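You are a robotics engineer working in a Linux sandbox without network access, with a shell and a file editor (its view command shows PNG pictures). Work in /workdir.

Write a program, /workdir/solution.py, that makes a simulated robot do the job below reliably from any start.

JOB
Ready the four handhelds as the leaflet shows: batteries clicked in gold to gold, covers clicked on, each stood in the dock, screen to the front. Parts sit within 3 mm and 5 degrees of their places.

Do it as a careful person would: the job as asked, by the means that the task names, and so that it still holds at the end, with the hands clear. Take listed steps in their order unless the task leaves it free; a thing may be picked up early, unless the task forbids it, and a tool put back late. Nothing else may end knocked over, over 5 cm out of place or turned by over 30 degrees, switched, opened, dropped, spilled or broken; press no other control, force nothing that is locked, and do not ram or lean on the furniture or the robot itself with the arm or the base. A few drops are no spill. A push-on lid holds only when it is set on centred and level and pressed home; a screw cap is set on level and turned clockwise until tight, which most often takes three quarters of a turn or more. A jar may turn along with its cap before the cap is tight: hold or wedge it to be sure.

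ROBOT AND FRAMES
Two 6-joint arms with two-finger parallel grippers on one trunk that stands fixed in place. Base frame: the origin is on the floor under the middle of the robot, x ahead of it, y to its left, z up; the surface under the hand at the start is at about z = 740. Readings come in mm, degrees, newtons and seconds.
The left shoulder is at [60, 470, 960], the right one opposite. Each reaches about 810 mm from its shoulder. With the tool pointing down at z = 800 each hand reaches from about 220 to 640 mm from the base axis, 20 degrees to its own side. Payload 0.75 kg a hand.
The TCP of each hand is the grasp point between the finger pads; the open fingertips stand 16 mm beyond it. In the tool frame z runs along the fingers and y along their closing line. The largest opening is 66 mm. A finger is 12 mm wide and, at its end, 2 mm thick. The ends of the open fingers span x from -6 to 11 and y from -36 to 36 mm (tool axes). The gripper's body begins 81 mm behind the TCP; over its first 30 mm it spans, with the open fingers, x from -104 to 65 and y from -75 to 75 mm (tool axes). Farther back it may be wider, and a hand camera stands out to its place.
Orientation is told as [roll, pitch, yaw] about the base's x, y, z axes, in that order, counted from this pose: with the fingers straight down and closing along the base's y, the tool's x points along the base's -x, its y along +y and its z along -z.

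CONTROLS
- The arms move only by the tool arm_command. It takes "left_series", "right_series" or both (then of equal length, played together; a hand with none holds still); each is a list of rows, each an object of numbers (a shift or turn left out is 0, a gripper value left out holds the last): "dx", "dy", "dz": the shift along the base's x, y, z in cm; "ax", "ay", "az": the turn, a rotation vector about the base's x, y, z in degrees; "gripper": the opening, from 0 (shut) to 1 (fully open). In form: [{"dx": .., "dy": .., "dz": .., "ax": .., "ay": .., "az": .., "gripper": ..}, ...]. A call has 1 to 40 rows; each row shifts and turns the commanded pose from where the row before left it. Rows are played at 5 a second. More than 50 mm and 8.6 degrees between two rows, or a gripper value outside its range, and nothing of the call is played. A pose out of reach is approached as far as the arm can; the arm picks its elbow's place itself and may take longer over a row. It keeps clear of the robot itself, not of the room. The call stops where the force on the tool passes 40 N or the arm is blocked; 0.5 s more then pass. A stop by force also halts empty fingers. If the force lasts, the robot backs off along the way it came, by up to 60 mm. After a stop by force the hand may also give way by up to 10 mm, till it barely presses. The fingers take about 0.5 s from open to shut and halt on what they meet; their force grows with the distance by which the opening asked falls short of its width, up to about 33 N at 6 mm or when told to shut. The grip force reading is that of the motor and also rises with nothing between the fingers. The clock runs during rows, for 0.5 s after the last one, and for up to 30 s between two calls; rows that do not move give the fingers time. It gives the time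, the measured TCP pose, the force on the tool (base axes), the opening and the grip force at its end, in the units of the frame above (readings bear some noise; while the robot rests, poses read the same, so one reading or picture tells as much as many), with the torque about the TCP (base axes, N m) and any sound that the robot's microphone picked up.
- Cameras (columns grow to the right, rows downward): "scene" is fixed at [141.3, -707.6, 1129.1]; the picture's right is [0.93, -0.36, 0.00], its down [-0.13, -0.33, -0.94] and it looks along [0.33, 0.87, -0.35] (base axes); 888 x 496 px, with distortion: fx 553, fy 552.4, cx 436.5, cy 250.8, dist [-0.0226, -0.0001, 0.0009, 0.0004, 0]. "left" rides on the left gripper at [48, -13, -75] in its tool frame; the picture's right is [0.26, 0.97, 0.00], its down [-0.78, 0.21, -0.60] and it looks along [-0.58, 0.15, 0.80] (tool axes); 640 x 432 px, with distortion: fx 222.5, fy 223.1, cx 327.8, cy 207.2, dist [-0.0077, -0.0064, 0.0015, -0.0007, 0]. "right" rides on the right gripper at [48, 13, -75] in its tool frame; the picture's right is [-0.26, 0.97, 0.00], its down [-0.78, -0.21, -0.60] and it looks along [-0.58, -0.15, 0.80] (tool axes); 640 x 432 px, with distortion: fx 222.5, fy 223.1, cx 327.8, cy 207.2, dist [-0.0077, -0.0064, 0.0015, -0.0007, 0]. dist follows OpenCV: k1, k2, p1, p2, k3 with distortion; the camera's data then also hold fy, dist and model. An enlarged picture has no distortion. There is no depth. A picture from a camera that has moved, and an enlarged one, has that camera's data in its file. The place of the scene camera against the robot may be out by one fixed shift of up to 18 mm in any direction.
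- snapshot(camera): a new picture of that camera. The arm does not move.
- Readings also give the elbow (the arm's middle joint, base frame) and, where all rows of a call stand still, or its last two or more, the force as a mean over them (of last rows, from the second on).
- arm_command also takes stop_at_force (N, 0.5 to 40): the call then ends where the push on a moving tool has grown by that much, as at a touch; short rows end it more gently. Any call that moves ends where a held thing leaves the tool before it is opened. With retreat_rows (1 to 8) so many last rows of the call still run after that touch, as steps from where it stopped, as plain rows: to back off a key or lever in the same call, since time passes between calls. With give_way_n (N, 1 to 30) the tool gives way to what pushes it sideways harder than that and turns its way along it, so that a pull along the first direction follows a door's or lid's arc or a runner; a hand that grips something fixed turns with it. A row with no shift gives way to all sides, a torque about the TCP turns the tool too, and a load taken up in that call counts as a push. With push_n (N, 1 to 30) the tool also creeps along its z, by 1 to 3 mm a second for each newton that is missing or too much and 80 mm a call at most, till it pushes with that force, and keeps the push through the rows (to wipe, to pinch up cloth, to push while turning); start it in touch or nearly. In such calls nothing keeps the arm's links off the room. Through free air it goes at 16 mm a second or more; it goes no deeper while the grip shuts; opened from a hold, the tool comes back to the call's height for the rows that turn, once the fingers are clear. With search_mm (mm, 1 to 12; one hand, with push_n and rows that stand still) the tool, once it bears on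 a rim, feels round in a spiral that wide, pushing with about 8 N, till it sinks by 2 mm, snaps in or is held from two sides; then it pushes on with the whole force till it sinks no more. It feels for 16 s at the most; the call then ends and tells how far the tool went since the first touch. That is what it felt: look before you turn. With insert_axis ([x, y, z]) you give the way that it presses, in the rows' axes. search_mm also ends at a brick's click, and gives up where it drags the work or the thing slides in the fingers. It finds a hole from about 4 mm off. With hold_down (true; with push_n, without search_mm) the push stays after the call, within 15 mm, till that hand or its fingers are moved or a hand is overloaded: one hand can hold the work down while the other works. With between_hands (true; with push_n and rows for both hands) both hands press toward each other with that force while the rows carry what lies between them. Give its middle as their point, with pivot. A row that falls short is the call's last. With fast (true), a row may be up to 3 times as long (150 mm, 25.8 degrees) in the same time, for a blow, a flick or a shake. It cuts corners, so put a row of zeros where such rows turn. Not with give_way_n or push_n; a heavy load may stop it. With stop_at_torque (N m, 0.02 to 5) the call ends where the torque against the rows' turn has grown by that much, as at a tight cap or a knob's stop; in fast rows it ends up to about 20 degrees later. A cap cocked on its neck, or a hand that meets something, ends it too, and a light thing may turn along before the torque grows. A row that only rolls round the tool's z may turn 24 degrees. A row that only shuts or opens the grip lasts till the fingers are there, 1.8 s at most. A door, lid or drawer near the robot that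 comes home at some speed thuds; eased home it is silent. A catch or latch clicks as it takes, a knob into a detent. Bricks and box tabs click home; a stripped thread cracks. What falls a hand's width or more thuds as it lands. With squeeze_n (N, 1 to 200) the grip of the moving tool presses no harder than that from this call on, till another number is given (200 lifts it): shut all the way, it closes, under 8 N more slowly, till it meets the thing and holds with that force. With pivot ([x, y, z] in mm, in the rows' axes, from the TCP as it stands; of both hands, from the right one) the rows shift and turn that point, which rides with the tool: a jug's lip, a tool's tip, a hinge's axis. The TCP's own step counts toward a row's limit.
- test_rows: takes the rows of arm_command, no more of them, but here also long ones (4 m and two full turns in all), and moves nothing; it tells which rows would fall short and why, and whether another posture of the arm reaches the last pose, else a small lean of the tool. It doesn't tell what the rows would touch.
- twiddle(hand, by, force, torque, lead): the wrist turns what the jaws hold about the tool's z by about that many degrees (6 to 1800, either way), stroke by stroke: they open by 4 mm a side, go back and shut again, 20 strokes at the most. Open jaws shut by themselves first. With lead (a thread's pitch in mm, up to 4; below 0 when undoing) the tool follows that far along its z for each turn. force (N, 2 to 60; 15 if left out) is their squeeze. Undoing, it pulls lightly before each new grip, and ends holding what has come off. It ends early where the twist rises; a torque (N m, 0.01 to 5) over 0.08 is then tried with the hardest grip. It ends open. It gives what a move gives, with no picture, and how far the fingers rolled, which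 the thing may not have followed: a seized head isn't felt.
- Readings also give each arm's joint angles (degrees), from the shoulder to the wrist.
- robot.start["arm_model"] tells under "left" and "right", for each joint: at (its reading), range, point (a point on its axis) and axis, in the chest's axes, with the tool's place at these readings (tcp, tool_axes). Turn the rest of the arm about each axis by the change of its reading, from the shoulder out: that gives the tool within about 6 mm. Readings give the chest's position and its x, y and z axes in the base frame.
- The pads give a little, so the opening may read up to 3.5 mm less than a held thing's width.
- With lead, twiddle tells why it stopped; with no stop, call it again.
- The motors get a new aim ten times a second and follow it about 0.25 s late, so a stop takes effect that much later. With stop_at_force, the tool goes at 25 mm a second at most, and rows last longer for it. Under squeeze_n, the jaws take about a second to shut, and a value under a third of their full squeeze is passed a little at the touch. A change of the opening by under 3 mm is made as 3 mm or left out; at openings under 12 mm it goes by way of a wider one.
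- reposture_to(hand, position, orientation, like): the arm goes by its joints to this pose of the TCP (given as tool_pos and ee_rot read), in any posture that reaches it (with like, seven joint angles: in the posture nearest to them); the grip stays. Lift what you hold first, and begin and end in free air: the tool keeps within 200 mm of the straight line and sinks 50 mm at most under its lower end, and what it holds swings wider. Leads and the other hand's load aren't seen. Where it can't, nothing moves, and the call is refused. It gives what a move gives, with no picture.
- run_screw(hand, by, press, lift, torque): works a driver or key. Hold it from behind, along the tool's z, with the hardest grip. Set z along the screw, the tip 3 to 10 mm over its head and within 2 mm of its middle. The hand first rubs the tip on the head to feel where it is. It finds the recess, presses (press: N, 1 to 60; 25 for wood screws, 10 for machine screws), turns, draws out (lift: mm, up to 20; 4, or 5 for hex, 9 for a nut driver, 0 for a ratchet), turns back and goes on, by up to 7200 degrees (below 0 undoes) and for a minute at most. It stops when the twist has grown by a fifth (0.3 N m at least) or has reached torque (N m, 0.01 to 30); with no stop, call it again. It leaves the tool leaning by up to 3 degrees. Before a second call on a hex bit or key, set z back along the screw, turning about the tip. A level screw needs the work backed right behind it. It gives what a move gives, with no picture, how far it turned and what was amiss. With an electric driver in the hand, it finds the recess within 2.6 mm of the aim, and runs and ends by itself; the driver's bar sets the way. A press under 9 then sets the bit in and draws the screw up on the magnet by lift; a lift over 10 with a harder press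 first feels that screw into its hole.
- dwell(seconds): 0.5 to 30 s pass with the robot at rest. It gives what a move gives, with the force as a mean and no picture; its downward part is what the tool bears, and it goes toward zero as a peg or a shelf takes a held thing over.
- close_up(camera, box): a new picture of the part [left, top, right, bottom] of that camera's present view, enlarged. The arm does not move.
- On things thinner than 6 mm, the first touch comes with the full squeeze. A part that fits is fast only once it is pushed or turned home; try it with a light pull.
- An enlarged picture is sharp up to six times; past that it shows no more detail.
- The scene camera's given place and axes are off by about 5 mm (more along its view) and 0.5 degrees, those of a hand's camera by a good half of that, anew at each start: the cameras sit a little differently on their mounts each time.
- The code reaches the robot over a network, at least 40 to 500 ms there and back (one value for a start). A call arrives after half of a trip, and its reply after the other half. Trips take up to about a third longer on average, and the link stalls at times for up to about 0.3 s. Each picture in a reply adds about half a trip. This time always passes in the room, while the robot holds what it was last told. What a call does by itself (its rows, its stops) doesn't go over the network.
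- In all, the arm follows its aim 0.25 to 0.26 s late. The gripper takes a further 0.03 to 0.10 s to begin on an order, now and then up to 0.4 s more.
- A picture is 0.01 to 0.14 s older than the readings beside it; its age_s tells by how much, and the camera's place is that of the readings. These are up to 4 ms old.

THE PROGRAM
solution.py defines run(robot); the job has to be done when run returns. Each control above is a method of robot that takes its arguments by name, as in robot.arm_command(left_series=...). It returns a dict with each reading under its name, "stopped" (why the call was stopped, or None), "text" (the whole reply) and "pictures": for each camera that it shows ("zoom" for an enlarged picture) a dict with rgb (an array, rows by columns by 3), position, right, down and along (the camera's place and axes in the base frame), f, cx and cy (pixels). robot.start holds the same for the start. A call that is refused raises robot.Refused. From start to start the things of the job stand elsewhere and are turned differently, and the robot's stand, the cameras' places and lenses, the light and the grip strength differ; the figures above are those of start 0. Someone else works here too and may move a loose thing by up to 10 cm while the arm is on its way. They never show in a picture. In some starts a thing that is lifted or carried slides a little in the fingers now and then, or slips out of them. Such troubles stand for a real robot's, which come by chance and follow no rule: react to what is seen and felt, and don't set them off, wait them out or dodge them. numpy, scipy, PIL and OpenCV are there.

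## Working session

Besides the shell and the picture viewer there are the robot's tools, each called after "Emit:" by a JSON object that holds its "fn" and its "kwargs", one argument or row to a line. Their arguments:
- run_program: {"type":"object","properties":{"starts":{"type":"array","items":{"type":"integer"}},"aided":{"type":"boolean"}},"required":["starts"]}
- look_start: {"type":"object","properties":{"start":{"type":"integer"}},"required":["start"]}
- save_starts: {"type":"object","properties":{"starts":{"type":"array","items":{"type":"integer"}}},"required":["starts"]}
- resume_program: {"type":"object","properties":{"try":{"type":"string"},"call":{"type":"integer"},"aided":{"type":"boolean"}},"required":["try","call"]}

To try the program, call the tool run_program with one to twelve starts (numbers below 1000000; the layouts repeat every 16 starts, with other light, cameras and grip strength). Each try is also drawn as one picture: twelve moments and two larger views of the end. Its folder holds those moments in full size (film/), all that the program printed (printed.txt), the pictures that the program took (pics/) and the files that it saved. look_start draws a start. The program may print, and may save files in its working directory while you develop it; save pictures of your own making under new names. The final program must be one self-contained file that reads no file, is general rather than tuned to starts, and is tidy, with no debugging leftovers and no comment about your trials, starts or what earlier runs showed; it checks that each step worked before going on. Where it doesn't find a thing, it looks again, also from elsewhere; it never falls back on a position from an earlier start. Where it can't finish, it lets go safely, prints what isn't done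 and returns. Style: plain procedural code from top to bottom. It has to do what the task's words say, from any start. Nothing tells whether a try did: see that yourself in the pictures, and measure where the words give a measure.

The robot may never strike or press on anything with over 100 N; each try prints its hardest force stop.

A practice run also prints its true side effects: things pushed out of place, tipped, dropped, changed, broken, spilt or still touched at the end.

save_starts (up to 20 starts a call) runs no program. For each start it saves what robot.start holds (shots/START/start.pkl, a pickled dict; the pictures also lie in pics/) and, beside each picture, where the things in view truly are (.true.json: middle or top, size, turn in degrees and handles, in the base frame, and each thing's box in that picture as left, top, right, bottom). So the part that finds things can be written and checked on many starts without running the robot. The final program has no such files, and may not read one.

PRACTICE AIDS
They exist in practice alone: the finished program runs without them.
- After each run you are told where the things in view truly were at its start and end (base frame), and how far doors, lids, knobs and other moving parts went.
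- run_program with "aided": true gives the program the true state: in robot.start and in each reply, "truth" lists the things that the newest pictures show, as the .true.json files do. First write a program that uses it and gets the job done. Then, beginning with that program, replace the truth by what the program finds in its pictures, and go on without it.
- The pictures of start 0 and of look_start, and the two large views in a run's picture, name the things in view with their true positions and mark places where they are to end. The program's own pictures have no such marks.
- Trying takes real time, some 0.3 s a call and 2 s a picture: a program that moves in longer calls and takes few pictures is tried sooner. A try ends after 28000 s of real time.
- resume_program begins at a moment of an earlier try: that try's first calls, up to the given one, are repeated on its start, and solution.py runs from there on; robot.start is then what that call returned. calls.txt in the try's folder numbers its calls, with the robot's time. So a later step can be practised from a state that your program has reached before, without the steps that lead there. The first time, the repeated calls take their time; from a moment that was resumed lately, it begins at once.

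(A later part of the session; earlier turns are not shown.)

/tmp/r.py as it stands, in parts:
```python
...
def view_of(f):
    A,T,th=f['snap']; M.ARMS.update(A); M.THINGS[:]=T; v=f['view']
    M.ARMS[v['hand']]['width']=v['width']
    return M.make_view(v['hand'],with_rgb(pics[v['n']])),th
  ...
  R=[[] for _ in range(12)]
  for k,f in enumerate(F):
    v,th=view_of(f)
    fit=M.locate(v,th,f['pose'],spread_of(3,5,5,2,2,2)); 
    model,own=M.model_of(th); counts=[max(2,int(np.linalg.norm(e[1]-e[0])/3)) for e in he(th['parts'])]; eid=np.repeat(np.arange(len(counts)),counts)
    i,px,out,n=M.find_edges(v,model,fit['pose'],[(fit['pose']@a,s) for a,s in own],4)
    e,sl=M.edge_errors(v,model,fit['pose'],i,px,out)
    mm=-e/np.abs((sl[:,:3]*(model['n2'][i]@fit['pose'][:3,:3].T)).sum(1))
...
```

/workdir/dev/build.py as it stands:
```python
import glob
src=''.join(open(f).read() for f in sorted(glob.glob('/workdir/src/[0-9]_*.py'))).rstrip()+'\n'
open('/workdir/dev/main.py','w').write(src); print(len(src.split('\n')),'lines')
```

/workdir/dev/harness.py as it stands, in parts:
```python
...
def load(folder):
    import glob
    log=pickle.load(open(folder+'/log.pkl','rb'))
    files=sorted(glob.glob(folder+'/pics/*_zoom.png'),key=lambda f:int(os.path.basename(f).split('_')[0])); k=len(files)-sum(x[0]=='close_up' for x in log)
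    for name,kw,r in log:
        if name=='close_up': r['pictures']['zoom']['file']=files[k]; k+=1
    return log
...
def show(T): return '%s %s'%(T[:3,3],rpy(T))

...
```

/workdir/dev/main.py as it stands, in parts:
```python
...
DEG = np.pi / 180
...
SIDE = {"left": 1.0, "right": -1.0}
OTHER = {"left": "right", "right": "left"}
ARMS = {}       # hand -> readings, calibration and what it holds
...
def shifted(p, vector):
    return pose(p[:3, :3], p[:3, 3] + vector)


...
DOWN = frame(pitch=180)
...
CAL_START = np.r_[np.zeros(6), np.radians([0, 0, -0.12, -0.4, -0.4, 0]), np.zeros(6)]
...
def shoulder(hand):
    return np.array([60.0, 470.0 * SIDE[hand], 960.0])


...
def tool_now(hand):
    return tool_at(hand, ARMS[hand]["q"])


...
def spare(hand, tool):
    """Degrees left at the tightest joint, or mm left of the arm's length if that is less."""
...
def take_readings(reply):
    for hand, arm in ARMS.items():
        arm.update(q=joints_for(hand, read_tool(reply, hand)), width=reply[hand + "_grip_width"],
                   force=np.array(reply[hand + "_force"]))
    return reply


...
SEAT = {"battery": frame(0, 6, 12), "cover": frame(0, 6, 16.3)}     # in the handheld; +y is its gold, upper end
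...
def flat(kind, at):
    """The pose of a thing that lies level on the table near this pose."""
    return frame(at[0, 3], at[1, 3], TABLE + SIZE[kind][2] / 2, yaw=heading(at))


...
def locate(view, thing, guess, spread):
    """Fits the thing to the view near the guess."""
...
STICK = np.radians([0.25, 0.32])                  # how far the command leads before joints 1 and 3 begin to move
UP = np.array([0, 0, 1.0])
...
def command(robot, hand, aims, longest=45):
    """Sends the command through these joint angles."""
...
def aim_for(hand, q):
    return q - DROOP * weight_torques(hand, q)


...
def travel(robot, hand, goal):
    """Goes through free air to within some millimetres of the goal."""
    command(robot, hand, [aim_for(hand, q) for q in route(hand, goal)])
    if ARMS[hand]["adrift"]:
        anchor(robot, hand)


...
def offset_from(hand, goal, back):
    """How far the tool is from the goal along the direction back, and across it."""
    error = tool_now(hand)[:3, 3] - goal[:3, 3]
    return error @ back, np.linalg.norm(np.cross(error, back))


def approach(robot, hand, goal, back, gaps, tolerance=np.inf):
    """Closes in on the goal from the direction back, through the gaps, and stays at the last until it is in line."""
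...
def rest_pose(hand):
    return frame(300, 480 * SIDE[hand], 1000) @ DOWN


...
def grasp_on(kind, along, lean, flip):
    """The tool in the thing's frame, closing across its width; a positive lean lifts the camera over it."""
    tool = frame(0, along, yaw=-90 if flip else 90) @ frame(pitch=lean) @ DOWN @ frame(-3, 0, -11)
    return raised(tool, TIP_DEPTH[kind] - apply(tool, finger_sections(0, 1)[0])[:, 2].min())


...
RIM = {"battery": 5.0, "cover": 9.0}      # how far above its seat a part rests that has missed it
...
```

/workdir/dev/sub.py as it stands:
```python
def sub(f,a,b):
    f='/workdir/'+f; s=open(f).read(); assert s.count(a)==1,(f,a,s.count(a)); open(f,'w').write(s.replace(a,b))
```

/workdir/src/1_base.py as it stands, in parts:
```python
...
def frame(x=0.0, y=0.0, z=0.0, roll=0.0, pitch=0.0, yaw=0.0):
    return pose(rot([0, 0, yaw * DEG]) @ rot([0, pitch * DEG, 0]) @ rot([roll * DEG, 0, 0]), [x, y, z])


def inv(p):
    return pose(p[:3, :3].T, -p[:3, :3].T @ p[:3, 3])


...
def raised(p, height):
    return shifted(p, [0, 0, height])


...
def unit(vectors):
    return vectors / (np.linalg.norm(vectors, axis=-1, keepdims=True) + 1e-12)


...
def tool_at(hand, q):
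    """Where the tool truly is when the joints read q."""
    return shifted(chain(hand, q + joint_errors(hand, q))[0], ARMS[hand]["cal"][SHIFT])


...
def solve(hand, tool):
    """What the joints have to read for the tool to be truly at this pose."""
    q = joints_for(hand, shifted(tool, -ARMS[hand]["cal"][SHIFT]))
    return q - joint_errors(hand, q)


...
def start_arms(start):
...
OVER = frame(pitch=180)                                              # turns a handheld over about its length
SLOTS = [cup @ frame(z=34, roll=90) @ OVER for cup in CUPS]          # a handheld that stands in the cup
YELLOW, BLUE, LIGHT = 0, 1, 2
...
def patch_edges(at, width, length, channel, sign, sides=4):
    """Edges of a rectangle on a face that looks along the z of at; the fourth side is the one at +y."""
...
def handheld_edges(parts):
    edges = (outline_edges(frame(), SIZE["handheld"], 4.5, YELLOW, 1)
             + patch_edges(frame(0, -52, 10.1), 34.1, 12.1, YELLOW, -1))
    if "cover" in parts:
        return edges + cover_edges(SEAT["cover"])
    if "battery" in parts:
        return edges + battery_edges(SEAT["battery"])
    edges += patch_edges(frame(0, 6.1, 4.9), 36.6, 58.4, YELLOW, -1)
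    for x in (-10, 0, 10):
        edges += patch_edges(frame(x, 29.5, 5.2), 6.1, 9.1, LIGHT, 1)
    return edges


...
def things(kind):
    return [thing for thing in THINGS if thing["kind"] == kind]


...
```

View /tmp/m.png

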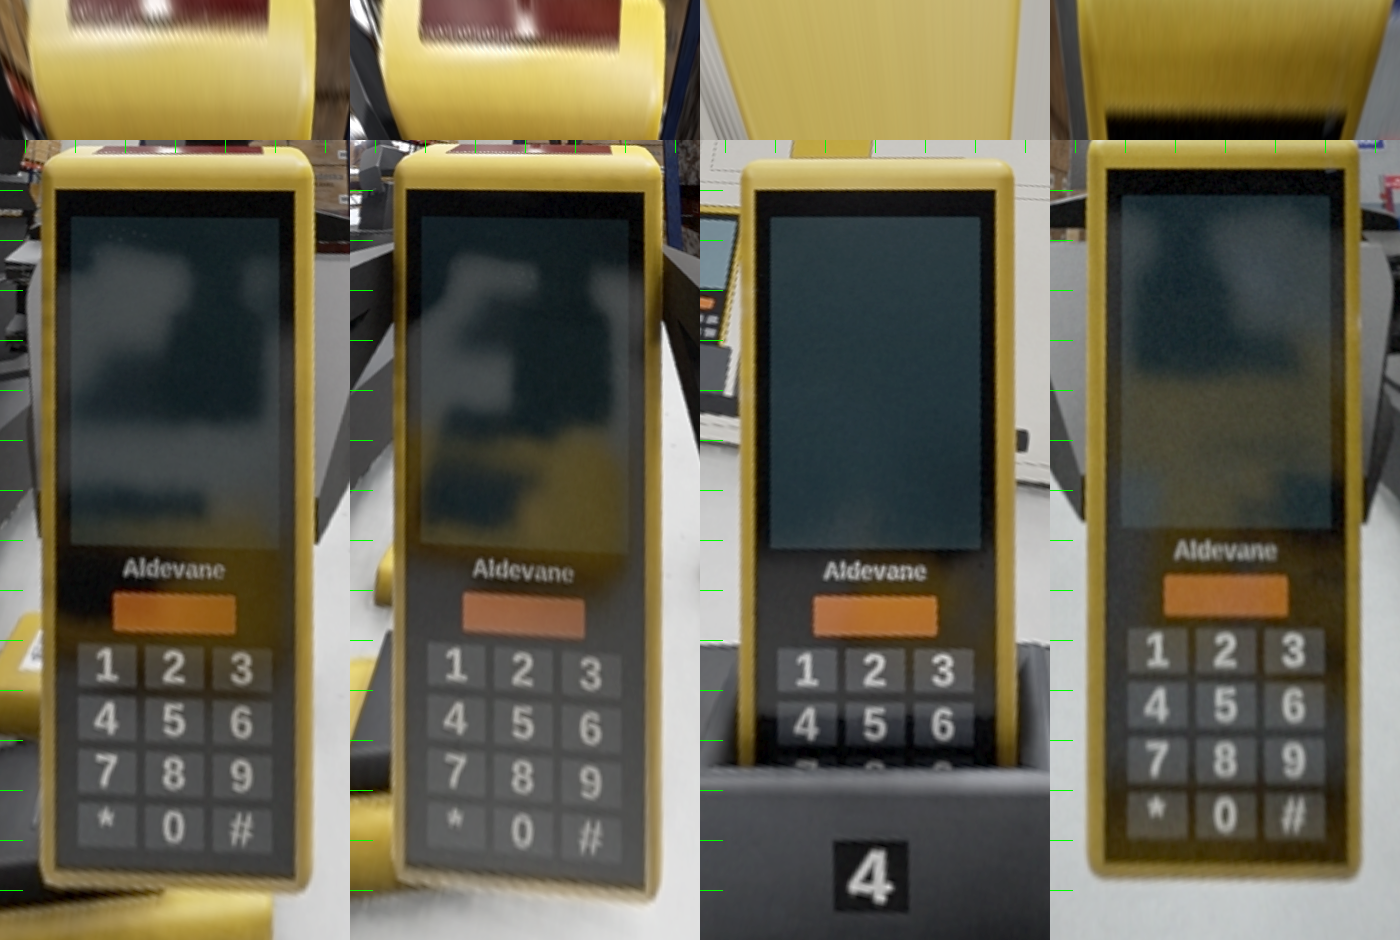

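```bash
cd /workdir && python3 - <<'E'
import sys; sys.path.insert(0,'dev')
from sub import sub
sub('src/1_base.py','''             + patch_edges(frame(0, -52, 10.1), 34.1, 12.1, YELLOW, -1))
''','''             + patch_edges(frame(0, -52, 10.1), 34.1, 12.1, YELLOW, -1)             # the label
             + patch_edges(OVER @ frame(0, 0, 10.1), 46.8, 136.6, YELLOW, -1)       # the front panel
             + patch_edges(OVER @ frame(0, 30.4, 10.1), 42.2, 66.6, LIGHT, 1)       # the screen
             + patch_edges(OVER @ frame(0, -15.9, 10.1), 26, 9.4, YELLOW, 1))       # the orange key
''')
sub('src/1_base.py','frame(z=34, roll=90)','frame(z=40, roll=90)')
s=open('/tmp/r.py').read().split("he0=")[0]+'''
for k,f in enumerate(F):
    v,th=view_of(f)
    for t in M.things('handheld'): pass
    fit=M.locate(v,th,th['pose'],f['spread']); print(f['view']['call'],fit['count'],round(fit['share'],2),show(fit['pose']),show(M.inv(f['pose'])@fit['pose']))
'''
open('/tmp/r3.py','w').write(s)
E
python3 dev/build.py; python3 /tmp/r3.py
```

```text
1220 lines
435 280 0.82 [325.6  -2.7 914.7] [  74.     0.5 -179.8] [ 0.4 -1.8  2.3] [ 0.1  0.7 -0.4]
439 285 0.83 [325.5  -2.7 914.6] [ 73.7   0.3 179.8] [-0.   1.5  0.6] [-0.   0.2 -0.2]
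450 264 0.83 [325.4  -2.1 911.7] [  74.2    0.5 -179.3] [-0.1  2.   0. ] [0.2 0.2 0.1]
453 273 0.86 [561.6 -61.6 904.5] [103.1  -0.  103.1] [-0.1 -1.3  0.9] [-1.8  1.6 -0.1]
456 261 0.82 [553.9 -60.8 881.2] [ 99.6   0.1 104.8] [-0.1 -1.3  0.8] [-1.2  1.2 -0.1]
466 221 0.89 [545.6 -61.8 838.5] [100.4  -0.  103.8] [-0.2 -1.   0.5] [-0.9  0.5 -0.2]
470 230 0.83 [549.6 -61.1 839. ] [102.4   0.  103.2] [-0.   1.6  0.9] [ 0.9 -0.   0.1]
487 282 0.82 [330.7   2.5 912.9] [73.9  0.   0.7] [-1.  -7.6  3.3] [-3.3 -1.  -1.1]
```

```bash
cd /workdir && cat dev/p1.py; cat > /tmp/h.py <<'E'
import sys; sys.path.insert(0,'/workdir/dev')
from harness import *
from itertools import product
from main import frame,DEG
for h in M.SIDE: M.ARMS[h]={'cal':M.CAL_START.copy()}
L=pickle.load(open('/workdir/dev/layouts.pkl','rb'))
for s in range(16):
  for t in L[s]:
    if 'battery' not in t['name']: continue
    kind='cover' if 'cover' in t['name'] else 'battery'
    T=M.flat(kind,frame(*t['centre'],yaw=t['yaw'])); hand='left' if t['centre'][1]>0 else 'right'
    d=np.hypot(*(T[:2,3]-M.shoulder(hand)[:2]))
    def best(yaws,rolls): return max(M.spare(hand,T@frame(yaw=y)@M.grasp_on(kind,a,l,f)@frame(roll=r)) for y in yaws for r in rolls for a in (-12,0,12) for l in (0,-10,10,-20,20,-28,30,-36) for f in (0,1))
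    b=best([0],[0])
    if b<22: print(s,kind,t['centre'],t['yaw'],round(d),'plain %.0f'%b,'yaw15 %.0f'%best([-15,15],[0]),'yaw25 %.0f'%best([-25,25],[0]),'roll8 %.0f'%best([0],[-8,8]),'roll14 %.0f'%best([0],[-14,14]))
E
python3 /tmp/h.py
```

```text
from harness import *
LL=pickle.load(open('/workdir/dev/layouts.pkl','rb'))
KIND={'handheld':'handheld','battery':'battery','battery cover':'cover','charging dock':'dock'}
def setup(s):
    M.start_arms(pickle.load(open('/workdir/shots/0/start.pkl','rb'))); M.THINGS.clear()
    for t in LL[s]:
        if t['name'] in KIND: k=KIND[t['name']]; M.THINGS.append(M.new_thing(k,M.flat(k,M.frame(*t['centre'],yaw=t['yaw']))))
def lean(g): return np.degrees(np.arcsin(g[2,0]))
def drop(t): M.THINGS[:]=[x for x in M.THINGS if x is not t]
if __name__=='__main__':
  for s in range(16):
    setup(s); out=[]; t0=time.time()
    for kind in ('battery','cover'):
        while M.things(kind):
            try: hand,g,part,hh,place=M.plan_part(kind)
            except M.Mishap as e: out.append(str(e)); break
            seat=abs(place[0,0])>.5
            out.append('%s%s%+.0f(%.0f,%.0f)'%(hand[0].upper(),'' if seat else '*',lean(g),M.spare(hand,part['pose']@g),M.spare(hand,hh['pose']@place@g)))
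            if seat: hh['parts'].append(kind); drop(part)
            else: part['pose']=hh['pose']@place; part['on']=hh
        out.append('|')
    print(s,*out,'%.1fs'%(time.time()-t0))
0 battery [681.0, 438.0, 747.0] -147.0 622 plain 11 yaw15 17 yaw25 20 roll8 16 roll14 19
0 battery [568.0, 600.0, 747.0] 7.0 524 plain 22 yaw15 24 yaw25 27 roll8 26 roll14 29
0 cover [504.0, -151.0, 746.0] -159.0 547 plain 18 yaw15 22 yaw25 25 roll8 23 roll14 26
0 cover [598.0, -190.0, 746.0] -91.0 607 plain 21 yaw15 20 yaw25 20 roll8 20 roll14 21
6 battery [633.0, 302.0, 747.0] 84.0 597 plain 21 yaw15 23 yaw25 22 roll8 23 roll14 22
9 cover [556.0, -276.0, 746.0] -164.0 533 plain 20 yaw15 22 yaw25 25 roll8 24 roll14 27
10 battery [617.0, 251.0, 747.0] -15.0 599 plain 2 yaw15 9 yaw25 14 roll8 11 roll14 16
12 battery [675.0, 344.0, 747.0] -107.0 628 plain 20 yaw15 19 yaw25 20 roll8 20 roll14 20
12 cover [643.0, -180.0, 746.0] 38.0 651 plain -33 yaw15 -9 yaw25 3 roll8 -9 roll14 2
12 cover [622.0, -276.0, 746.0] -66.0 595 plain 22 yaw15 22 yaw25 23 roll8 22 roll14 22
13 battery [618.0, 336.0, 747.0] -3.0 574 plain 12 yaw15 17 yaw25 20 roll8 18 roll14 21
14 battery [591.0, 326.0, 747.0] 162.0 550 plain 16 yaw15 19 yaw25 22 roll8 21 roll14 25
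15 battery [622.0, 292.0, 747.0] -178.0 590 plain 11 yaw15 17 yaw25 20 roll8 17 roll14 20
```

```bash
cd /workdir && cat > dev/fitstat.py <<'E'
import sys; sys.path.insert(0,'/workdir/dev')
from harness import *
from main import *
# per attempt: lateral error (in handheld frame) and height of the held part after each move following the last look
for folder in sys.argv[1:]:
    log=pickle.load(open(folder+'/log.pkl','rb')); F=pickle.load(open(folder+'/fits.pkl','rb'))
    for f in F:
        A,T,th=f['snap']; hand=f['view']['hand']; arm=A[hand]
        if th['kind']!='handheld' or not arm['held'] or f['spread'][0]>2.5 or arm['held']['kind']=='handheld': continue
        M.ARMS.update(A); kind=arm['held']['kind']; out=[]; n=f['view']['call']+1
        while n<len(log) and log[n][0]=='arm_command' and 'gripper' not in log[n][1][hand+'_series'][0] and len(out)<12:
            M.take_readings(log[n][2]); p=inv(f['pose'])@tool_now(hand)@inv(arm['grasp']); e=p[:3,3]-SEAT[kind][:3,3]
            if e[2]>22: break
            out.append((e,log[n][2][hand+'_force'][2])); n+=1
        rim=M.RIM[kind]; ok=min(e[2] for e,_ in out)<rim/2
        print(folder[-3:],f['view']['call'],kind[:3],'OK  ' if ok else 'MISS',' '.join('(%.1f %.1f|%.1f %.0fN)'%(*e,fz) for e,fz in out if rim+5>e[2]>rim-7.5)[:150])
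E
python3 dev/fitstat.py runs/021_start{1,4,5,9}
```

```text
rt1 51 bat OK   (-2.2 -0.8|9.6 1N) (-1.0 -0.5|9.4 2N) (1.8 0.7|8.9 3N) (-0.6 -1.4|6.1 2N) (-0.3 -0.7|5.6 1N) (1.8 1.0|4.8 1N) (0.1 0.5|0.5 6N) (0.5 0.6|0.4 10N) (0.9 
rt1 83 bat OK   (0.8 0.4|9.7 1N) (0.7 0.8|8.4 2N) (0.5 0.7|7.2 2N) (0.0 0.6|4.7 2N) (-0.3 -0.3|1.1 10N) (0.2 -0.3|0.1 13N) (0.2 -0.3|0.1 0N)
rt1 112 bat OK   (-1.1 0.3|9.8 2N) (-1.8 0.4|8.0 2N) (-0.6 0.4|6.2 0N) (-0.8 -0.0|4.8 2N) (-0.2 0.9|1.6 8N) (0.2 1.2|1.5 9N) (1.5 1.7|1.4 10N) (2.4 2.4|1.5 13N) (2.9 2
rt1 145 bat MISS 
rt1 170 bat OK   (0.2 -0.5|7.5 1N) (-0.5 -0.2|4.1 2N) (-0.5 -0.3|1.0 7N) (-1.0 0.1|0.7 12N) (-1.1 0.3|-0.1 14N) (-1.0 0.3|-0.1 0N)
rt1 199 cov OK   (-0.4 -1.2|12.8 2N) (-0.7 0.6|12.4 3N) (-0.7 0.5|11.8 2N) (-0.1 -1.1|10.9 1N) (-0.8 -0.6|11.1 2N) (-1.7 -0.6|7.2 3N)
rt1 233 cov OK   (1.4 -0.6|13.7 2N) (-0.1 0.7|13.9 2N) (-0.1 0.8|10.0 1N) (0.9 0.2|7.6 2N)
rt1 267 cov OK   (0.8 -1.8|12.7 2N) (-1.3 -1.2|11.8 0N) (-1.2 -1.6|13.2 2N) (-0.7 -1.7|11.9 1N) (-0.3 -1.5|10.6 1N) (-2.2 0.3|11.2 2N) (-0.7 -0.6|6.9 4N) (-1.0 -0.7|6.
rt1 307 cov MISS (1.2 0.7|13.8 1N) (-1.2 1.0|12.5 2N) (-1.4 0.6|12.5 1N)
rt4 51 bat OK   (-0.4 0.3|9.9 2N) (-0.9 2.3|7.7 2N) (0.8 1.6|7.6 1N) (0.3 0.5|7.7 2N) (-0.0 0.3|4.4 3N) (0.6 0.8|2.1 5N) (1.0 1.0|1.9 9N) (1.5 1.1|1.8 10N) (1.4 1.0|0
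rt4 83 bat OK   (-0.5 -0.1|8.3 2N) (0.3 0.8|3.9 2N) (0.3 1.1|0.7 8N) (0.5 1.4|-0.3 14N) (0.4 1.4|-0.2 3N)
rt4 111 bat OK   (1.1 -0.1|8.7 2N) (-1.3 0.4|6.7 2N) (1.3 0.3|6.4 0N) (0.6 0.7|6.0 1N) (0.2 0.1|4.3 1N) (-0.3 0.3|2.2 8N) (0.5 0.2|0.6 11N) (1.1 0.4|0.8 2N)
rt4 142 bat MISS 
rt4 167 bat OK   (-1.1 0.6|9.5 2N) (-1.5 1.0|8.9 2N) (-0.7 0.3|7.3 2N) (1.8 -0.1|1.7 1N) (1.5 0.3|1.0 6N) (1.0 0.8|0.8 10N) (0.6 0.7|0.4 14N) (0.4 0.8|0.2 17N) (0.2 1.
rt4 199 cov MISS (-0.0 0.1|13.6 2N) (0.7 -0.4|11.0 2N) (-1.2 1.0|8.9 2N) (-1.5 1.4|7.3 17N)
rt4 210 cov OK   (-1.0 -1.1|12.5 3N) (-1.1 -0.8|11.6 3N) (0.8 -0.6|10.5 2N) (0.7 -0.7|7.0 3N)
rt4 242 cov MISS (1.8 -0.4|9.3 -1N) (1.8 -1.0|9.1 -1N) (-0.6 0.2|11.5 0N) (-1.0 0.5|10.2 2N) (-1.5 1.1|8.7 11N)Traceback (most recent call last):
  File "/workdir/dev/fitstat.py", line 15, in <module>
    rim=M.RIM[kind]; ok=min(e[2] for e,_ in out)<rim/2
                        ~~~^^^^^^^^^^^^^^^^^^^^^
ValueError: min() iterable argument is empty
```

```bash
cd /workdir && sed -i 's/        rim=M.RIM\[kind\]; ok=/        if not out or min(e[2] for e,_ in out)>12: continue\n        rim=M.RIM[kind]; ok=/' dev/fitstat.py && python3 dev/fitstat.py runs/021_start{4,5,9} | tail -n +6
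```

```text
rt4 210 cov OK   (-1.0 -1.1|12.5 3N) (-1.1 -0.8|11.6 3N) (0.8 -0.6|10.5 2N) (0.7 -0.7|7.0 3N)
rt4 242 cov MISS (1.8 -0.4|9.3 -1N) (1.8 -1.0|9.1 -1N) (-0.6 0.2|11.5 0N) (-1.0 0.5|10.2 2N) (-1.5 1.1|8.7 11N)
rt4 312 cov MISS (-2.2 -0.6|10.1 1N) (-1.8 -0.4|8.7 1N) (-0.6 0.2|8.7 2N) (1.7 2.0|8.1 1N) (1.9 1.9|7.7 16N)
rt4 325 cov MISS (-1.4 -0.2|12.4 2N) (-1.0 -0.1|10.9 2N) (1.5 1.1|10.8 2N) (1.5 1.0|10.7 2N) (-0.2 -0.5|10.8 1N) (1.1 0.6|9.7 2N) (1.4 0.7|6.7 17N)
rt4 339 cov OK   (0.4 -0.2|13.9 2N) (0.8 -0.0|11.2 2N) (0.3 -0.7|7.9 3N)
rt4 395 cov MISS (-1.2 -2.5|12.1 1N) (-1.0 -1.2|11.8 1N) (1.4 -0.0|11.4 1N) (0.8 -0.0|11.4 1N) (2.0 1.0|9.4 2N) (1.8 1.4|6.5 25N)
rt4 408 cov OK   (-0.9 -0.9|13.9 2N) (0.4 0.2|10.7 3N) (1.8 0.9|7.8 2N)
rt5 51 bat OK   (-0.1 -0.5|6.0 1N) (0.3 0.4|3.6 2N) (0.5 0.6|0.6 4N) (0.8 1.0|0.4 8N) (0.9 1.6|0.3 10N) (0.9 1.1|-0.6 15N) (1.0 0.9|-0.6 0N)
rt5 81 bat OK   (1.4 1.0|8.6 2N) (0.8 0.5|7.3 2N) (-2.5 -1.1|1.8 1N) (-0.7 -0.5|1.6 7N) (-0.4 -0.2|1.5 11N) (1.1 0.4|1.4 12N) (1.4 0.6|1.3 18N) (2.2 1.2|0.2 18N) (2.3
rt5 113 bat OK   (0.6 -0.7|8.5 2N) (-0.5 -1.1|6.7 1N) (-1.4 -1.6|5.5 1N) (-0.3 -0.8|5.4 2N) (0.3 0.4|4.4 3N) (1.0 1.4|2.1 5N) (1.5 1.7|1.8 7N) (1.9 2.2|1.7 9N) (1.9 2.
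rt5 174 bat MISS (1.6 -0.3|8.5 1N) (1.0 0.1|7.6 1N) (0.6 0.3|7.3 2N) (-2.0 0.7|5.2 5N) (-2.0 0.9|5.2 13N)
rt5 186 bat MISS (0.5 -0.5|9.2 1N) (1.5 -1.1|6.5 2N) (-0.2 -1.5|5.0 2N) (-0.2 -1.4|5.0 3N) (-0.1 -1.4|5.0 2N) (0.2 1.1|4.8 2N) (-0.9 1.0|4.8 0N) (-1.3 0.5|4.7 5N) (-1.
rt5 202 bat OK   (0.2 -0.8|8.3 2N) (-0.1 -0.8|6.1 2N) (1.0 0.4|3.4 2N) (0.3 0.7|1.1 6N) (-0.0 0.8|1.0 10N) (-0.1 0.9|1.0 14N) (-1.2 1.5|0.9 16N) (-1.8 2.0|1.1 19N) (-2
rt5 234 cov MISS (3.4 -0.4|11.3 2N) (1.6 -0.3|11.2 1N) (0.4 0.7|11.4 1N) (-0.6 1.0|8.3 2N) (-0.9 1.5|7.5 14N)
rt5 246 cov MISS (1.1 0.2|12.5 2N) (0.6 0.8|11.8 1N) (2.5 0.1|9.8 2N) (2.3 0.2|9.8 1N) (1.4 0.5|7.7 2N) (0.4 0.8|7.6 2N) (0.1 1.0|7.6 0N) (0.3 1.6|6.9 15N)
rt5 261 cov MISS (1.6 -0.5|13.0 1N) (-0.5 0.4|12.8 2N) (-1.4 0.7|8.4 6N) (-1.5 1.0|8.0 19N)
rt5 272 cov MISS (1.9 -0.8|11.8 1N) (-1.1 0.7|11.9 2N) (-1.2 0.8|11.9 1N) (0.7 0.6|11.4 2N) (0.1 0.1|8.9 3N) (-2.1 1.4|8.5 17N)
rt5 285 cov MISS (1.6 1.2|11.6 1N) (0.8 1.3|11.5 2N) (-0.0 0.5|11.5 2N) (-1.1 0.9|9.2 3N) (-2.3 2.0|8.8 18N)
rt5 297 cov MISS (0.7 1.7|10.5 2N) (0.9 1.6|10.4 3N) (1.0 1.5|10.2 3N) (0.8 0.8|10.1 1N) (0.7 0.4|9.9 2N) (0.1 -1.6|8.3 5N) (-1.0 1.1|6.3 15N)
rt9 51 bat OK   (-2.0 -1.4|7.5 2N) (-1.9 -1.6|7.0 2N) (-1.1 -0.7|6.5 2N) (-1.1 -0.8|6.0 1N) (0.3 2.6|6.2 3N) (-0.5 0.9|5.4 1N) (-0.9 0.3|5.4 1N) (-0.6 0.4|3.7 2N) (-0
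rt9 86 bat OK   (0.9 -0.0|9.5 1N) (1.5 0.5|9.4 1N) (0.4 0.7|7.1 2N) (0.8 1.3|5.7 2N) (0.0 0.4|0.7 6N) (0.0 0.3|0.6 9N) (0.4 0.5|0.6 10N) (1.0 1.0|0.4 12N) (1.2 1.0|0.
rt9 120 bat OK   (-0.7 1.5|9.1 1N) (0.4 1.4|8.5 -2N) (0.9 1.4|8.6 -0N) (-1.2 1.2|8.2 2N) (-1.1 1.3|8.2 0N) (-0.2 1.0|8.0 0N) (0.6 1.2|8.4 1N) (-1.5 1.2|3.8 2N) (-1.8 0
```

```bash
cd /workdir && cp solution.py dev/wrap_dock.py && cat > solution.py <<'E'
import sys; sys.path.insert(0,'/workdir/dev')
from harness import *
import harness as H
def run(robot):
    M.start_arms(robot.start)
    M.travel(robot,'left',M.rest_pose('left'))
    out=[]; h='right'; arm=M.ARMS[h]
    for P in (M.frame(333,-110,905,yaw=-4),M.frame(300,20,905,yaw=170,pitch=15),M.frame(400,-220,905,yaw=10)):
      P=P@M.DOWN
      for row in (1.0,6.0,2.5):
        M.travel(robot,h,M.raised(P,45)); 
        z=45; rec=[(z,arm['aim'].copy(),arm['q'].copy())]
        for z2 in (27,21,15,12,9,6,0):
            d=M.solve(h,M.raised(P,z2))-M.solve(h,M.raised(P,z)); z=z2
            M.command(robot,h,[arm['aim']+d],longest=row); rec.append((z,arm['aim'].copy(),arm['q'].copy()))
        out.append((P,row,rec))
    pickle.dump(out,open('desc.pkl','wb'))
E
cat > /tmp/d.py <<'E'
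import sys; sys.path.insert(0,'/workdir/dev')
from harness import *
import glob
for h in M.SIDE: M.ARMS[h]={'cal':M.CAL_START.copy()}
for f in sys.argv[1:]:
  for P,row,rec in pickle.load(open(f+'/desc.pkl','rb')):
    r=M.unit(P[:3,3]*[1,1,0]-M.shoulder('right')*[1,1,0]); t=np.cross([0,0,1],r)
    print('row',row,' '.join('(%.1f %.1f|%.1f)'%tuple(np.array([r,t,[0,0,1]])@(M.tool_at('right',q)[:3,3]-M.raised(P,z)[:3,3])) for z,a,q in rec))
    print('      j2,3,5',' '.join('(%.2f %.2f %.2f)'%tuple((a-M.aim_for('right',q))[[1,2,4]]/M.DEG) for z,a,q in rec))
E
```

```text
(no output)
```

Emit:
{"fn": "run_program", "kwargs": {
  "starts": [5]
}}

```text
start 5: the program ran to its end; ended at 110 s after 75 calls; force stops 0; side effects: none; picture: runs/024_start5/film.png
truly, at the start (base frame, mm): charging dock middle [560.0, 0.0, 771.0], turned -86.0 degrees; handheld middle [359.0, 168.0, 750.0], turned -88.0 degrees; handheld middle [304.0, 86.0, 750.0], turned -86.0 degrees; handheld middle [313.0, -15.0, 750.0], turned -106.0 degrees; handheld middle [320.0, -112.0, 750.0], turned -94.0 degrees; battery middle [407.0, 264.0, 747.0], turned -5.0 degrees; battery cover middle [278.0, -249.0, 746.0], turned -70.0 degrees; battery middle [544.0, 346.0, 747.0], turned -151.0 degrees; battery cover middle [335.0, -364.0, 746.0], turned -99.0 degrees; battery middle [289.0, 343.0, 747.0], turned 77.0 degrees; battery cover middle [432.0, -207.0, 746.0], turned -164.0 degrees; battery middle [391.0, 497.0, 747.0], turned -179.0 degrees; battery cover middle [434.0, -355.0, 746.0], turned -75.0 degrees
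truly, at the end (base frame, mm): charging dock middle [560.0, 0.0, 771.0], turned -86.0 degrees; handheld middle [359.0, 168.0, 750.0], turned -88.0 degrees; handheld middle [304.0, 86.0, 750.0], turned -86.0 degrees; handheld middle [313.0, -15.0, 750.0], turned -106.0 degrees; handheld middle [320.0, -112.0, 750.0], turned -94.0 degrees; battery middle [407.0, 264.0, 747.0], turned -5.0 degrees; battery cover middle [278.0, -249.0, 746.0], turned -70.0 degrees; battery middle [544.0, 346.0, 747.0], turned -151.0 degrees; battery cover middle [335.0, -364.0, 746.0], turned -99.0 degrees; battery middle [289.0, 343.0, 747.0], turned 77.0 degrees; battery cover middle [432.0, -207.0, 746.0], turned -164.0 degrees; battery middle [391.0, 497.0, 747.0], turned -179.0 degrees; battery cover middle [434.0, -355.0, 746.0], turned -75.0 degrees; leaflet middle [764.0, 29.0, 873.0], turned -86.0 degrees
```

```bash
cd /workdir && python3 /tmp/d.py runs/024_start5
```

```text
row 1.0 (0.5 -1.7|4.6) (1.6 -1.7|9.6) (1.5 -1.7|8.5) (1.2 -1.7|9.5) (1.5 -1.6|8.9) (1.2 -1.5|9.1) (0.6 -1.5|9.4) (1.1 -1.4|9.0)
      j2,3,5 (0.48 0.16 -0.09) (0.89 0.49 -0.35) (0.88 0.29 -0.14) (1.01 0.30 -0.28) (0.95 0.29 -0.20) (1.02 0.22 -0.20) (1.16 0.05 -0.18) (1.06 0.12 -0.16)
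row 6.0 (-3.4 -1.4|-7.3) (0.6 -1.0|5.7) (0.7 -1.2|8.2) (0.7 -1.2|9.2) (1.3 -1.3|8.6) (0.5 -1.2|9.1) (1.0 -1.1|9.6) (1.3 -1.4|8.7)
      j2,3,5 (-0.36 -0.87 0.25) (0.65 0.11 -0.08) (0.92 0.17 -0.20) (1.09 0.12 -0.18) (1.01 0.12 -0.02) (1.14 0.02 -0.13) (1.10 0.18 -0.25) (1.00 0.15 -0.13)
row 2.5 (-4.8 -1.0|-7.8) (0.7 -0.9|7.7) (1.7 -1.0|9.4) (0.8 -0.8|8.9) (0.8 -1.0|8.5) (0.5 -1.0|8.8) (0.7 -0.7|8.9) (0.7 -1.0|9.9)
      j2,3,5 (-0.13 -1.34 0.48) (0.87 0.16 -0.13) (0.90 0.45 -0.31) (1.05 0.13 -0.14) (1.09 -0.02 0.04) (1.13 -0.02 -0.08) (1.11 0.02 -0.11) (1.24 0.02 -0.15)
row 1.0 (-4.3 -1.2|7.0) (-0.5 -0.9|12.7) (-0.9 -0.8|12.5) (-1.5 -0.6|11.3) (-1.0 -0.5|12.6) (-1.4 -0.5|12.7) (-1.0 -0.3|11.9) (-0.9 -0.1|12.7)
      j2,3,5 (1.59 -1.49 0.29) (1.53 -0.31 0.07) (1.67 -0.60 0.21) (1.64 -0.77 0.21) (1.75 -0.74 0.28) (1.77 -0.75 0.15) (1.74 -0.86 0.37) (1.66 -0.55 0.04)
row 6.0 (-6.2 -1.2|-8.1) (-2.3 -0.6|4.5) (-1.9 -0.2|7.5) (-2.3 -0.2|7.8) (-1.8 0.0|9.8) (-0.9 0.1|11.8) (-1.5 0.0|11.6) (-1.1 0.1|13.0)
      j2,3,5 (0.61 -2.62 0.96) (1.07 -1.05 0.38) (1.20 -0.71 0.09) (1.41 -1.03 0.30) (1.51 -0.83 0.20) (1.61 -0.63 0.19) (1.77 -0.95 0.34) (1.72 -0.60 0.02)
row 2.5 (-4.0 -0.5|-5.0) (-2.0 -0.1|3.5) (-2.6 0.1|3.5) (-1.5 0.4|7.6) (-1.1 0.4|8.9) (-1.4 0.4|9.9) (-1.4 0.4|10.1) (-1.0 0.5|12.3)
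      j2,3,5 (0.36 -1.58 0.49) (0.80 -0.76 0.18) (0.94 -0.99 0.25) (1.21 -0.72 0.20) (1.24 -0.51 0.08) (1.43 -0.66 0.11) (1.53 -0.80 0.25) (1.68 -0.65 0.13)
row 1.0 (-1.5 0.4|0.5) (-2.3 0.2|8.1) (-1.9 0.3|10.7) (-1.8 0.0|9.3) (-2.4 -0.1|9.7) (-1.7 -0.3|9.8) (-1.9 -0.2|10.5) (-2.0 -0.2|10.5)
      j2,3,5 (0.13 -0.09 -0.30) (1.30 -0.31 -0.37) (1.57 -0.18 -0.50) (1.46 -0.32 -0.31) (1.62 -0.48 -0.27) (1.57 -0.39 -0.22) (1.67 -0.40 -0.31) (1.67 -0.38 -0.42)
row 6.0 (-8.3 0.0|-5.2) (-2.2 0.0|9.8) (-2.4 -0.3|9.7) (-1.9 -0.3|9.7) (-2.1 -0.4|9.5) (-2.4 -0.3|10.7) (-1.6 -0.5|10.4) (-2.2 -0.4|9.9)
      j2,3,5 (0.64 -2.00 0.46) (1.60 -0.41 -0.21) (1.60 -0.44 -0.28) (1.53 -0.34 -0.31) (1.56 -0.43 -0.25) (1.71 -0.40 -0.43) (1.57 -0.26 -0.43) (1.66 -0.49 -0.30)
row 2.5 (-6.8 -1.0|-6.1) (-2.1 -1.0|9.0) (-2.8 -1.2|10.1) (-2.1 -1.0|10.4) (-2.2 -1.1|10.2) (-2.1 -1.1|10.7) (-2.1 -1.1|10.4) (-3.0 -1.1|10.5)
      j2,3,5 (0.32 -1.71 0.49) (1.39 -0.26 -0.38) (1.69 -0.49 -0.32) (1.66 -0.39 -0.30) (1.63 -0.39 -0.36) (1.66 -0.33 -0.45) (1.65 -0.38 -0.39) (1.84 -0.64 -0.33)
```

```bash
cd /workdir && cat > solution.py <<'E'
import sys; sys.path.insert(0,'/workdir/dev')
from harness import *
import harness as H
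from main import *
def run(robot):
    M.start_arms(robot.start)
    out=[]; rng=np.random.default_rng(int(abs(robot.start['left_tool_pos'][0])))
    for h in SIDE:
      M.travel(robot,OTHER[h],M.rest_pose(OTHER[h])); arm=M.ARMS[h]
      for k in range(5):
        while True:
            P=frame(rng.uniform(280,430),SIDE[h]*rng.uniform(-60,250),835,yaw=rng.choice([0,180])+rng.uniform(-15,15),pitch=rng.choice([0,0,-15,15]))@DOWN
            if spare(h,P)>12: break
        for gain,lead1 in ((0.7,False),(0.7,True),(0.45,True),(1.0,True)):
            M.travel(robot,h,shifted(P,[rng.uniform(-30,30),rng.uniform(-30,30),60])); M.travel(robot,h,M.raised(P,38)); rec=[]
            G=shifted(P,[rng.uniform(-3,3),rng.uniform(-3,3),0])
            approach(robot,h,G,UP,(24,))
            while True:
                height,aside=offset_from(h,G,UP); rec.append(tool_now(h))
                if height<3.5: break
                here=solve(h,raised(G,height)); drop=np.clip(height/3,2,6)
                fix=here-arm['q']; aim=arm['aim']+gain*fix+solve(h,raised(G,height-drop))-here
                if lead1:
                    way=np.clip(fix[0]/(0.2*DEG),-1,1); aim[0]=arm['q'][0]+max((arm['aim']-arm['q'])[0]*np.sign(way),STICK[0])*way+0.85*fix[0]
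                command(robot,h,[aim],longest=25)
            for j in range(2):
                command(robot,h,[arm['aim']+solve(h,raised(tool_now(h),-3))-arm['q']]); rec.append(tool_now(h))
            out.append((h,G,(gain,lead1),rec))
    pickle.dump(out,open('desc.pkl','wb'))
E
cat > /tmp/d.py <<'E'
import sys; sys.path.insert(0,'/workdir/dev')
from harness import *
import collections
R=collections.defaultdict(list)
for f in sys.argv[1:]:
  for h,G,key,rec in pickle.load(open(f+'/desc.pkl','rb')):
    r=M.unit(G[:3,3]*[1,1,0]-M.shoulder(h)*[1,1,0]); t=np.cross([0,0,1],r)
    E=np.array([np.array([r,t,[0,0,1]])@(T[:3,3]-G[:3,3]) for T in rec]); R[key].append(E)
np.set_printoptions(precision=2)
for k,v in R.items():
    L=np.array([E[-6:] for E in v]); print(k,'steps %.1f'%np.mean([len(E) for E in v]),'rad',np.sqrt((L[...,0]**2).mean(0)),'tan',np.sqrt((L[...,1]**2).mean(0)),'ok',(np.linalg.norm(L[:,-2:,:2],axis=2).max(1)<1.1).mean())
    for E in v[:3]: print('    ',' '.join('(%.1f %.1f|%.0f)'%tuple(e) for e in E))
E
```

```text
(no output)
```

Emit:
{"fn": "run_program", "kwargs": {
  "starts": [5,4]
}}

```text
start 5: the program ran to its end; ended at 401 s after 439 calls; force stops 0; side effects: none; picture: runs/025_start5/film.png
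truly, at the start (base frame, mm): charging dock middle [560.0, 0.0, 771.0], turned -86.0 degrees; handheld middle [359.0, 168.0, 750.0], turned -88.0 degrees; handheld middle [304.0, 86.0, 750.0], turned -86.0 degrees; handheld middle [313.0, -15.0, 750.0], turned -106.0 degrees; handheld middle [320.0, -112.0, 750.0], turned -94.0 degrees; battery middle [407.0, 264.0, 747.0], turned -5.0 degrees; battery cover middle [278.0, -249.0, 746.0], turned -70.0 degrees; battery middle [544.0, 346.0, 747.0], turned -151.0 degrees; battery cover middle [335.0, -364.0, 746.0], turned -99.0 degrees; battery middle [289.0, 343.0, 747.0], turned 77.0 degrees; battery cover middle [432.0, -207.0, 746.0], turned -164.0 degrees; battery middle [391.0, 497.0, 747.0], turned -179.0 degrees; battery cover middle [434.0, -355.0, 746.0], turned -75.0 degrees
truly, at the end (base frame, mm): charging dock middle [560.0, 0.0, 771.0], turned -86.0 degrees; handheld middle [359.0, 168.0, 750.0], turned -88.0 degrees; handheld middle [304.0, 86.0, 750.0], turned -86.0 degrees; handheld middle [313.0, -15.0, 750.0], turned -106.0 degrees; handheld middle [320.0, -112.0, 750.0], turned -94.0 degrees; battery middle [407.0, 264.0, 747.0], turned -5.0 degrees; battery cover middle [278.0, -249.0, 746.0], turned -70.0 degrees; battery middle [544.0, 346.0, 747.0], turned -151.0 degrees; battery cover middle [335.0, -364.0, 746.0], turned -99.0 degrees; battery middle [289.0, 343.0, 747.0], turned 77.0 degrees; battery cover middle [432.0, -207.0, 746.0], turned -164.0 degrees; battery middle [391.0, 497.0, 747.0], turned -179.0 degrees; battery cover middle [434.0, -355.0, 746.0], turned -75.0 degrees; leaflet middle [764.0, 29.0, 873.0], turned -86.0 degrees

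start 4: the program ran to its end; ended at 445 s after 442 calls; force stops 0; side effects: none; picture: runs/025_start4/film.png
truly, at the start (base frame, mm): charging dock middle [507.0, 63.0, 771.0], turned -77.0 degrees; handheld middle [291.0, 213.0, 750.0], turned -91.0 degrees; handheld middle [277.0, 121.0, 750.0], turned -83.0 degrees; handheld middle [291.0, 37.0, 750.0], turned -88.0 degrees; handheld middle [281.0, -106.0, 750.0], turned -86.0 degrees; battery middle [285.0, 326.0, 747.0], turned -128.0 degrees; battery cover middle [273.0, -211.0, 746.0], turned -87.0 degrees; battery middle [463.0, 433.0, 747.0], turned -112.0 degrees; battery cover middle [397.0, -365.0, 746.0], turned -116.0 degrees; battery middle [512.0, 310.0, 747.0], turned 67.0 degrees; battery cover middle [414.0, -188.0, 746.0], turned -113.0 degrees; battery middle [244.0, 508.0, 747.0], turned 144.0 degrees; battery cover middle [389.0, -285.0, 746.0], turned -90.0 degrees; leaflet middle [764.0, 101.0, 873.0], turned -87.0 degrees
truly, at the end (base frame, mm): charging dock middle [507.0, 63.0, 771.0], turned -77.0 degrees; handheld middle [291.0, 213.0, 750.0], turned -91.0 degrees; handheld middle [277.0, 121.0, 750.0], turned -83.0 degrees; handheld middle [291.0, 37.0, 750.0], turned -88.0 degrees; handheld middle [281.0, -106.0, 750.0], turned -86.0 degrees; battery middle [285.0, 326.0, 747.0], turned -128.0 degrees; battery cover middle [273.0, -211.0, 746.0], turned -87.0 degrees; battery middle [463.0, 433.0, 747.0], turned -112.0 degrees; battery cover middle [397.0, -365.0, 746.0], turned -116.0 degrees; battery middle [512.0, 310.0, 747.0], turned 67.0 degrees; battery cover middle [414.0, -188.0, 746.0], turned -113.0 degrees; battery middle [244.0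, 508.0, 747.0], turned 144.0 degrees; battery cover middle [389.0, -285.0, 746.0], turned -90.0 degrees
```

```bash
cd /workdir && python3 /tmp/d.py runs/025_start5 runs/025_start4
```

```text
(0.7, False) steps 8.6 rad [0.85 0.87 0.89 1.14 0.87 0.78] tan [0.75 0.8  0.64 0.55 0.48 0.55] ok 0.55
     (-0.4 0.0|22) (-0.5 -0.3|17) (0.1 0.5|11) (-0.2 0.9|7) (-1.3 0.6|3) (-1.0 0.6|1) (-0.6 0.3|-2)
     (1.3 -0.7|30) (0.1 -0.6|25) (-1.7 0.8|17) (0.2 1.3|13) (0.5 1.7|9) (-1.0 0.6|5) (0.8 0.0|3) (1.0 -0.0|0) (1.4 -0.1|-3)
     (0.1 -1.7|23) (1.1 -0.5|19) (0.2 1.4|13) (0.7 1.3|8) (-0.2 0.9|6) (0.2 1.1|3) (0.2 0.9|0) (0.5 0.9|-2)
(0.7, True) steps 9.1 rad [0.7  1.03 1.01 0.95 0.91 0.8 ] tan [0.64 0.69 0.71 0.54 0.46 0.5 ] ok 0.75
     (1.8 -1.1|25) (0.0 -1.2|18) (-0.1 0.1|12) (0.2 0.2|9) (-0.4 -0.2|5) (-1.2 -0.2|3) (-0.4 -0.2|1) (-0.5 -0.5|-2)
     (-0.2 0.3|26) (0.4 0.3|18) (-0.8 0.4|12) (-0.3 0.5|7) (0.8 0.9|5) (-0.3 0.9|3) (-0.6 0.9|1) (-0.4 0.8|-2)
     (-0.6 1.2|23) (-0.4 0.0|16) (0.2 -0.9|11) (-0.2 -1.1|8) (0.7 -1.4|5) (-0.0 0.4|2) (0.1 -0.2|0) (-0.6 0.1|-3)
(0.45, True) steps 8.9 rad [1.64 1.22 0.92 0.9  0.64 0.7 ] tan [0.64 0.6  0.71 0.89 0.8  0.78] ok 0.6
     (-2.8 -1.1|20) (-3.2 -0.8|13) (-0.9 -0.1|10) (-0.7 -0.1|6) (-0.6 -0.1|5) (1.5 -1.0|3) (1.6 -1.1|-0) (1.9 -1.2|-3)
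     (0.5 1.1|30) (0.2 -0.4|26) (-1.1 -0.4|21) (-2.2 -0.3|13) (-0.3 0.2|10) (1.0 0.4|7) (0.9 0.4|5) (1.4 0.4|4) (-0.1 0.5|1) (-0.4 0.3|-2) (-0.0 0.6|-5)
     (0.3 0.5|24) (1.1 -0.2|18) (1.8 -0.4|13) (0.5 1.1|8) (-0.4 1.6|4) (-1.3 1.3|2) (-0.4 0.8|-0) (0.3 1.0|-3)
(1.0, True) steps 9.2 rad [1.47 0.98 1.12 1.63 1.47 1.17] tan [0.5  0.59 0.47 0.78 0.71 0.77] ok 0.35
     (-0.0 -0.5|26) (-0.5 -0.9|25) (-1.0 -0.8|21) (2.0 -0.6|17) (0.0 -0.2|11) (0.0 -0.5|9) (0.2 -0.4|6) (0.0 -0.5|4) (0.2 -1.0|2) (0.5 -1.2|-2) (-0.7 -1.2|-4)
     (-0.6 -0.3|29) (-3.3 -0.6|21) (-0.7 -0.7|15) (3.5 1.0|12) (1.2 0.1|8) (1.7 0.2|7) (-0.4 -0.0|4) (-0.5 -0.0|2) (-1.0 0.0|0) (-0.5 0.2|-3)
     (-2.5 0.3|22) (-3.5 0.5|15) (-0.2 0.0|9) (3.3 -0.4|8) (1.0 0.1|6) (-1.6 0.2|4) (-3.2 2.2|-0) (-3.0 1.0|-3) (-2.1 0.8|-6)
```

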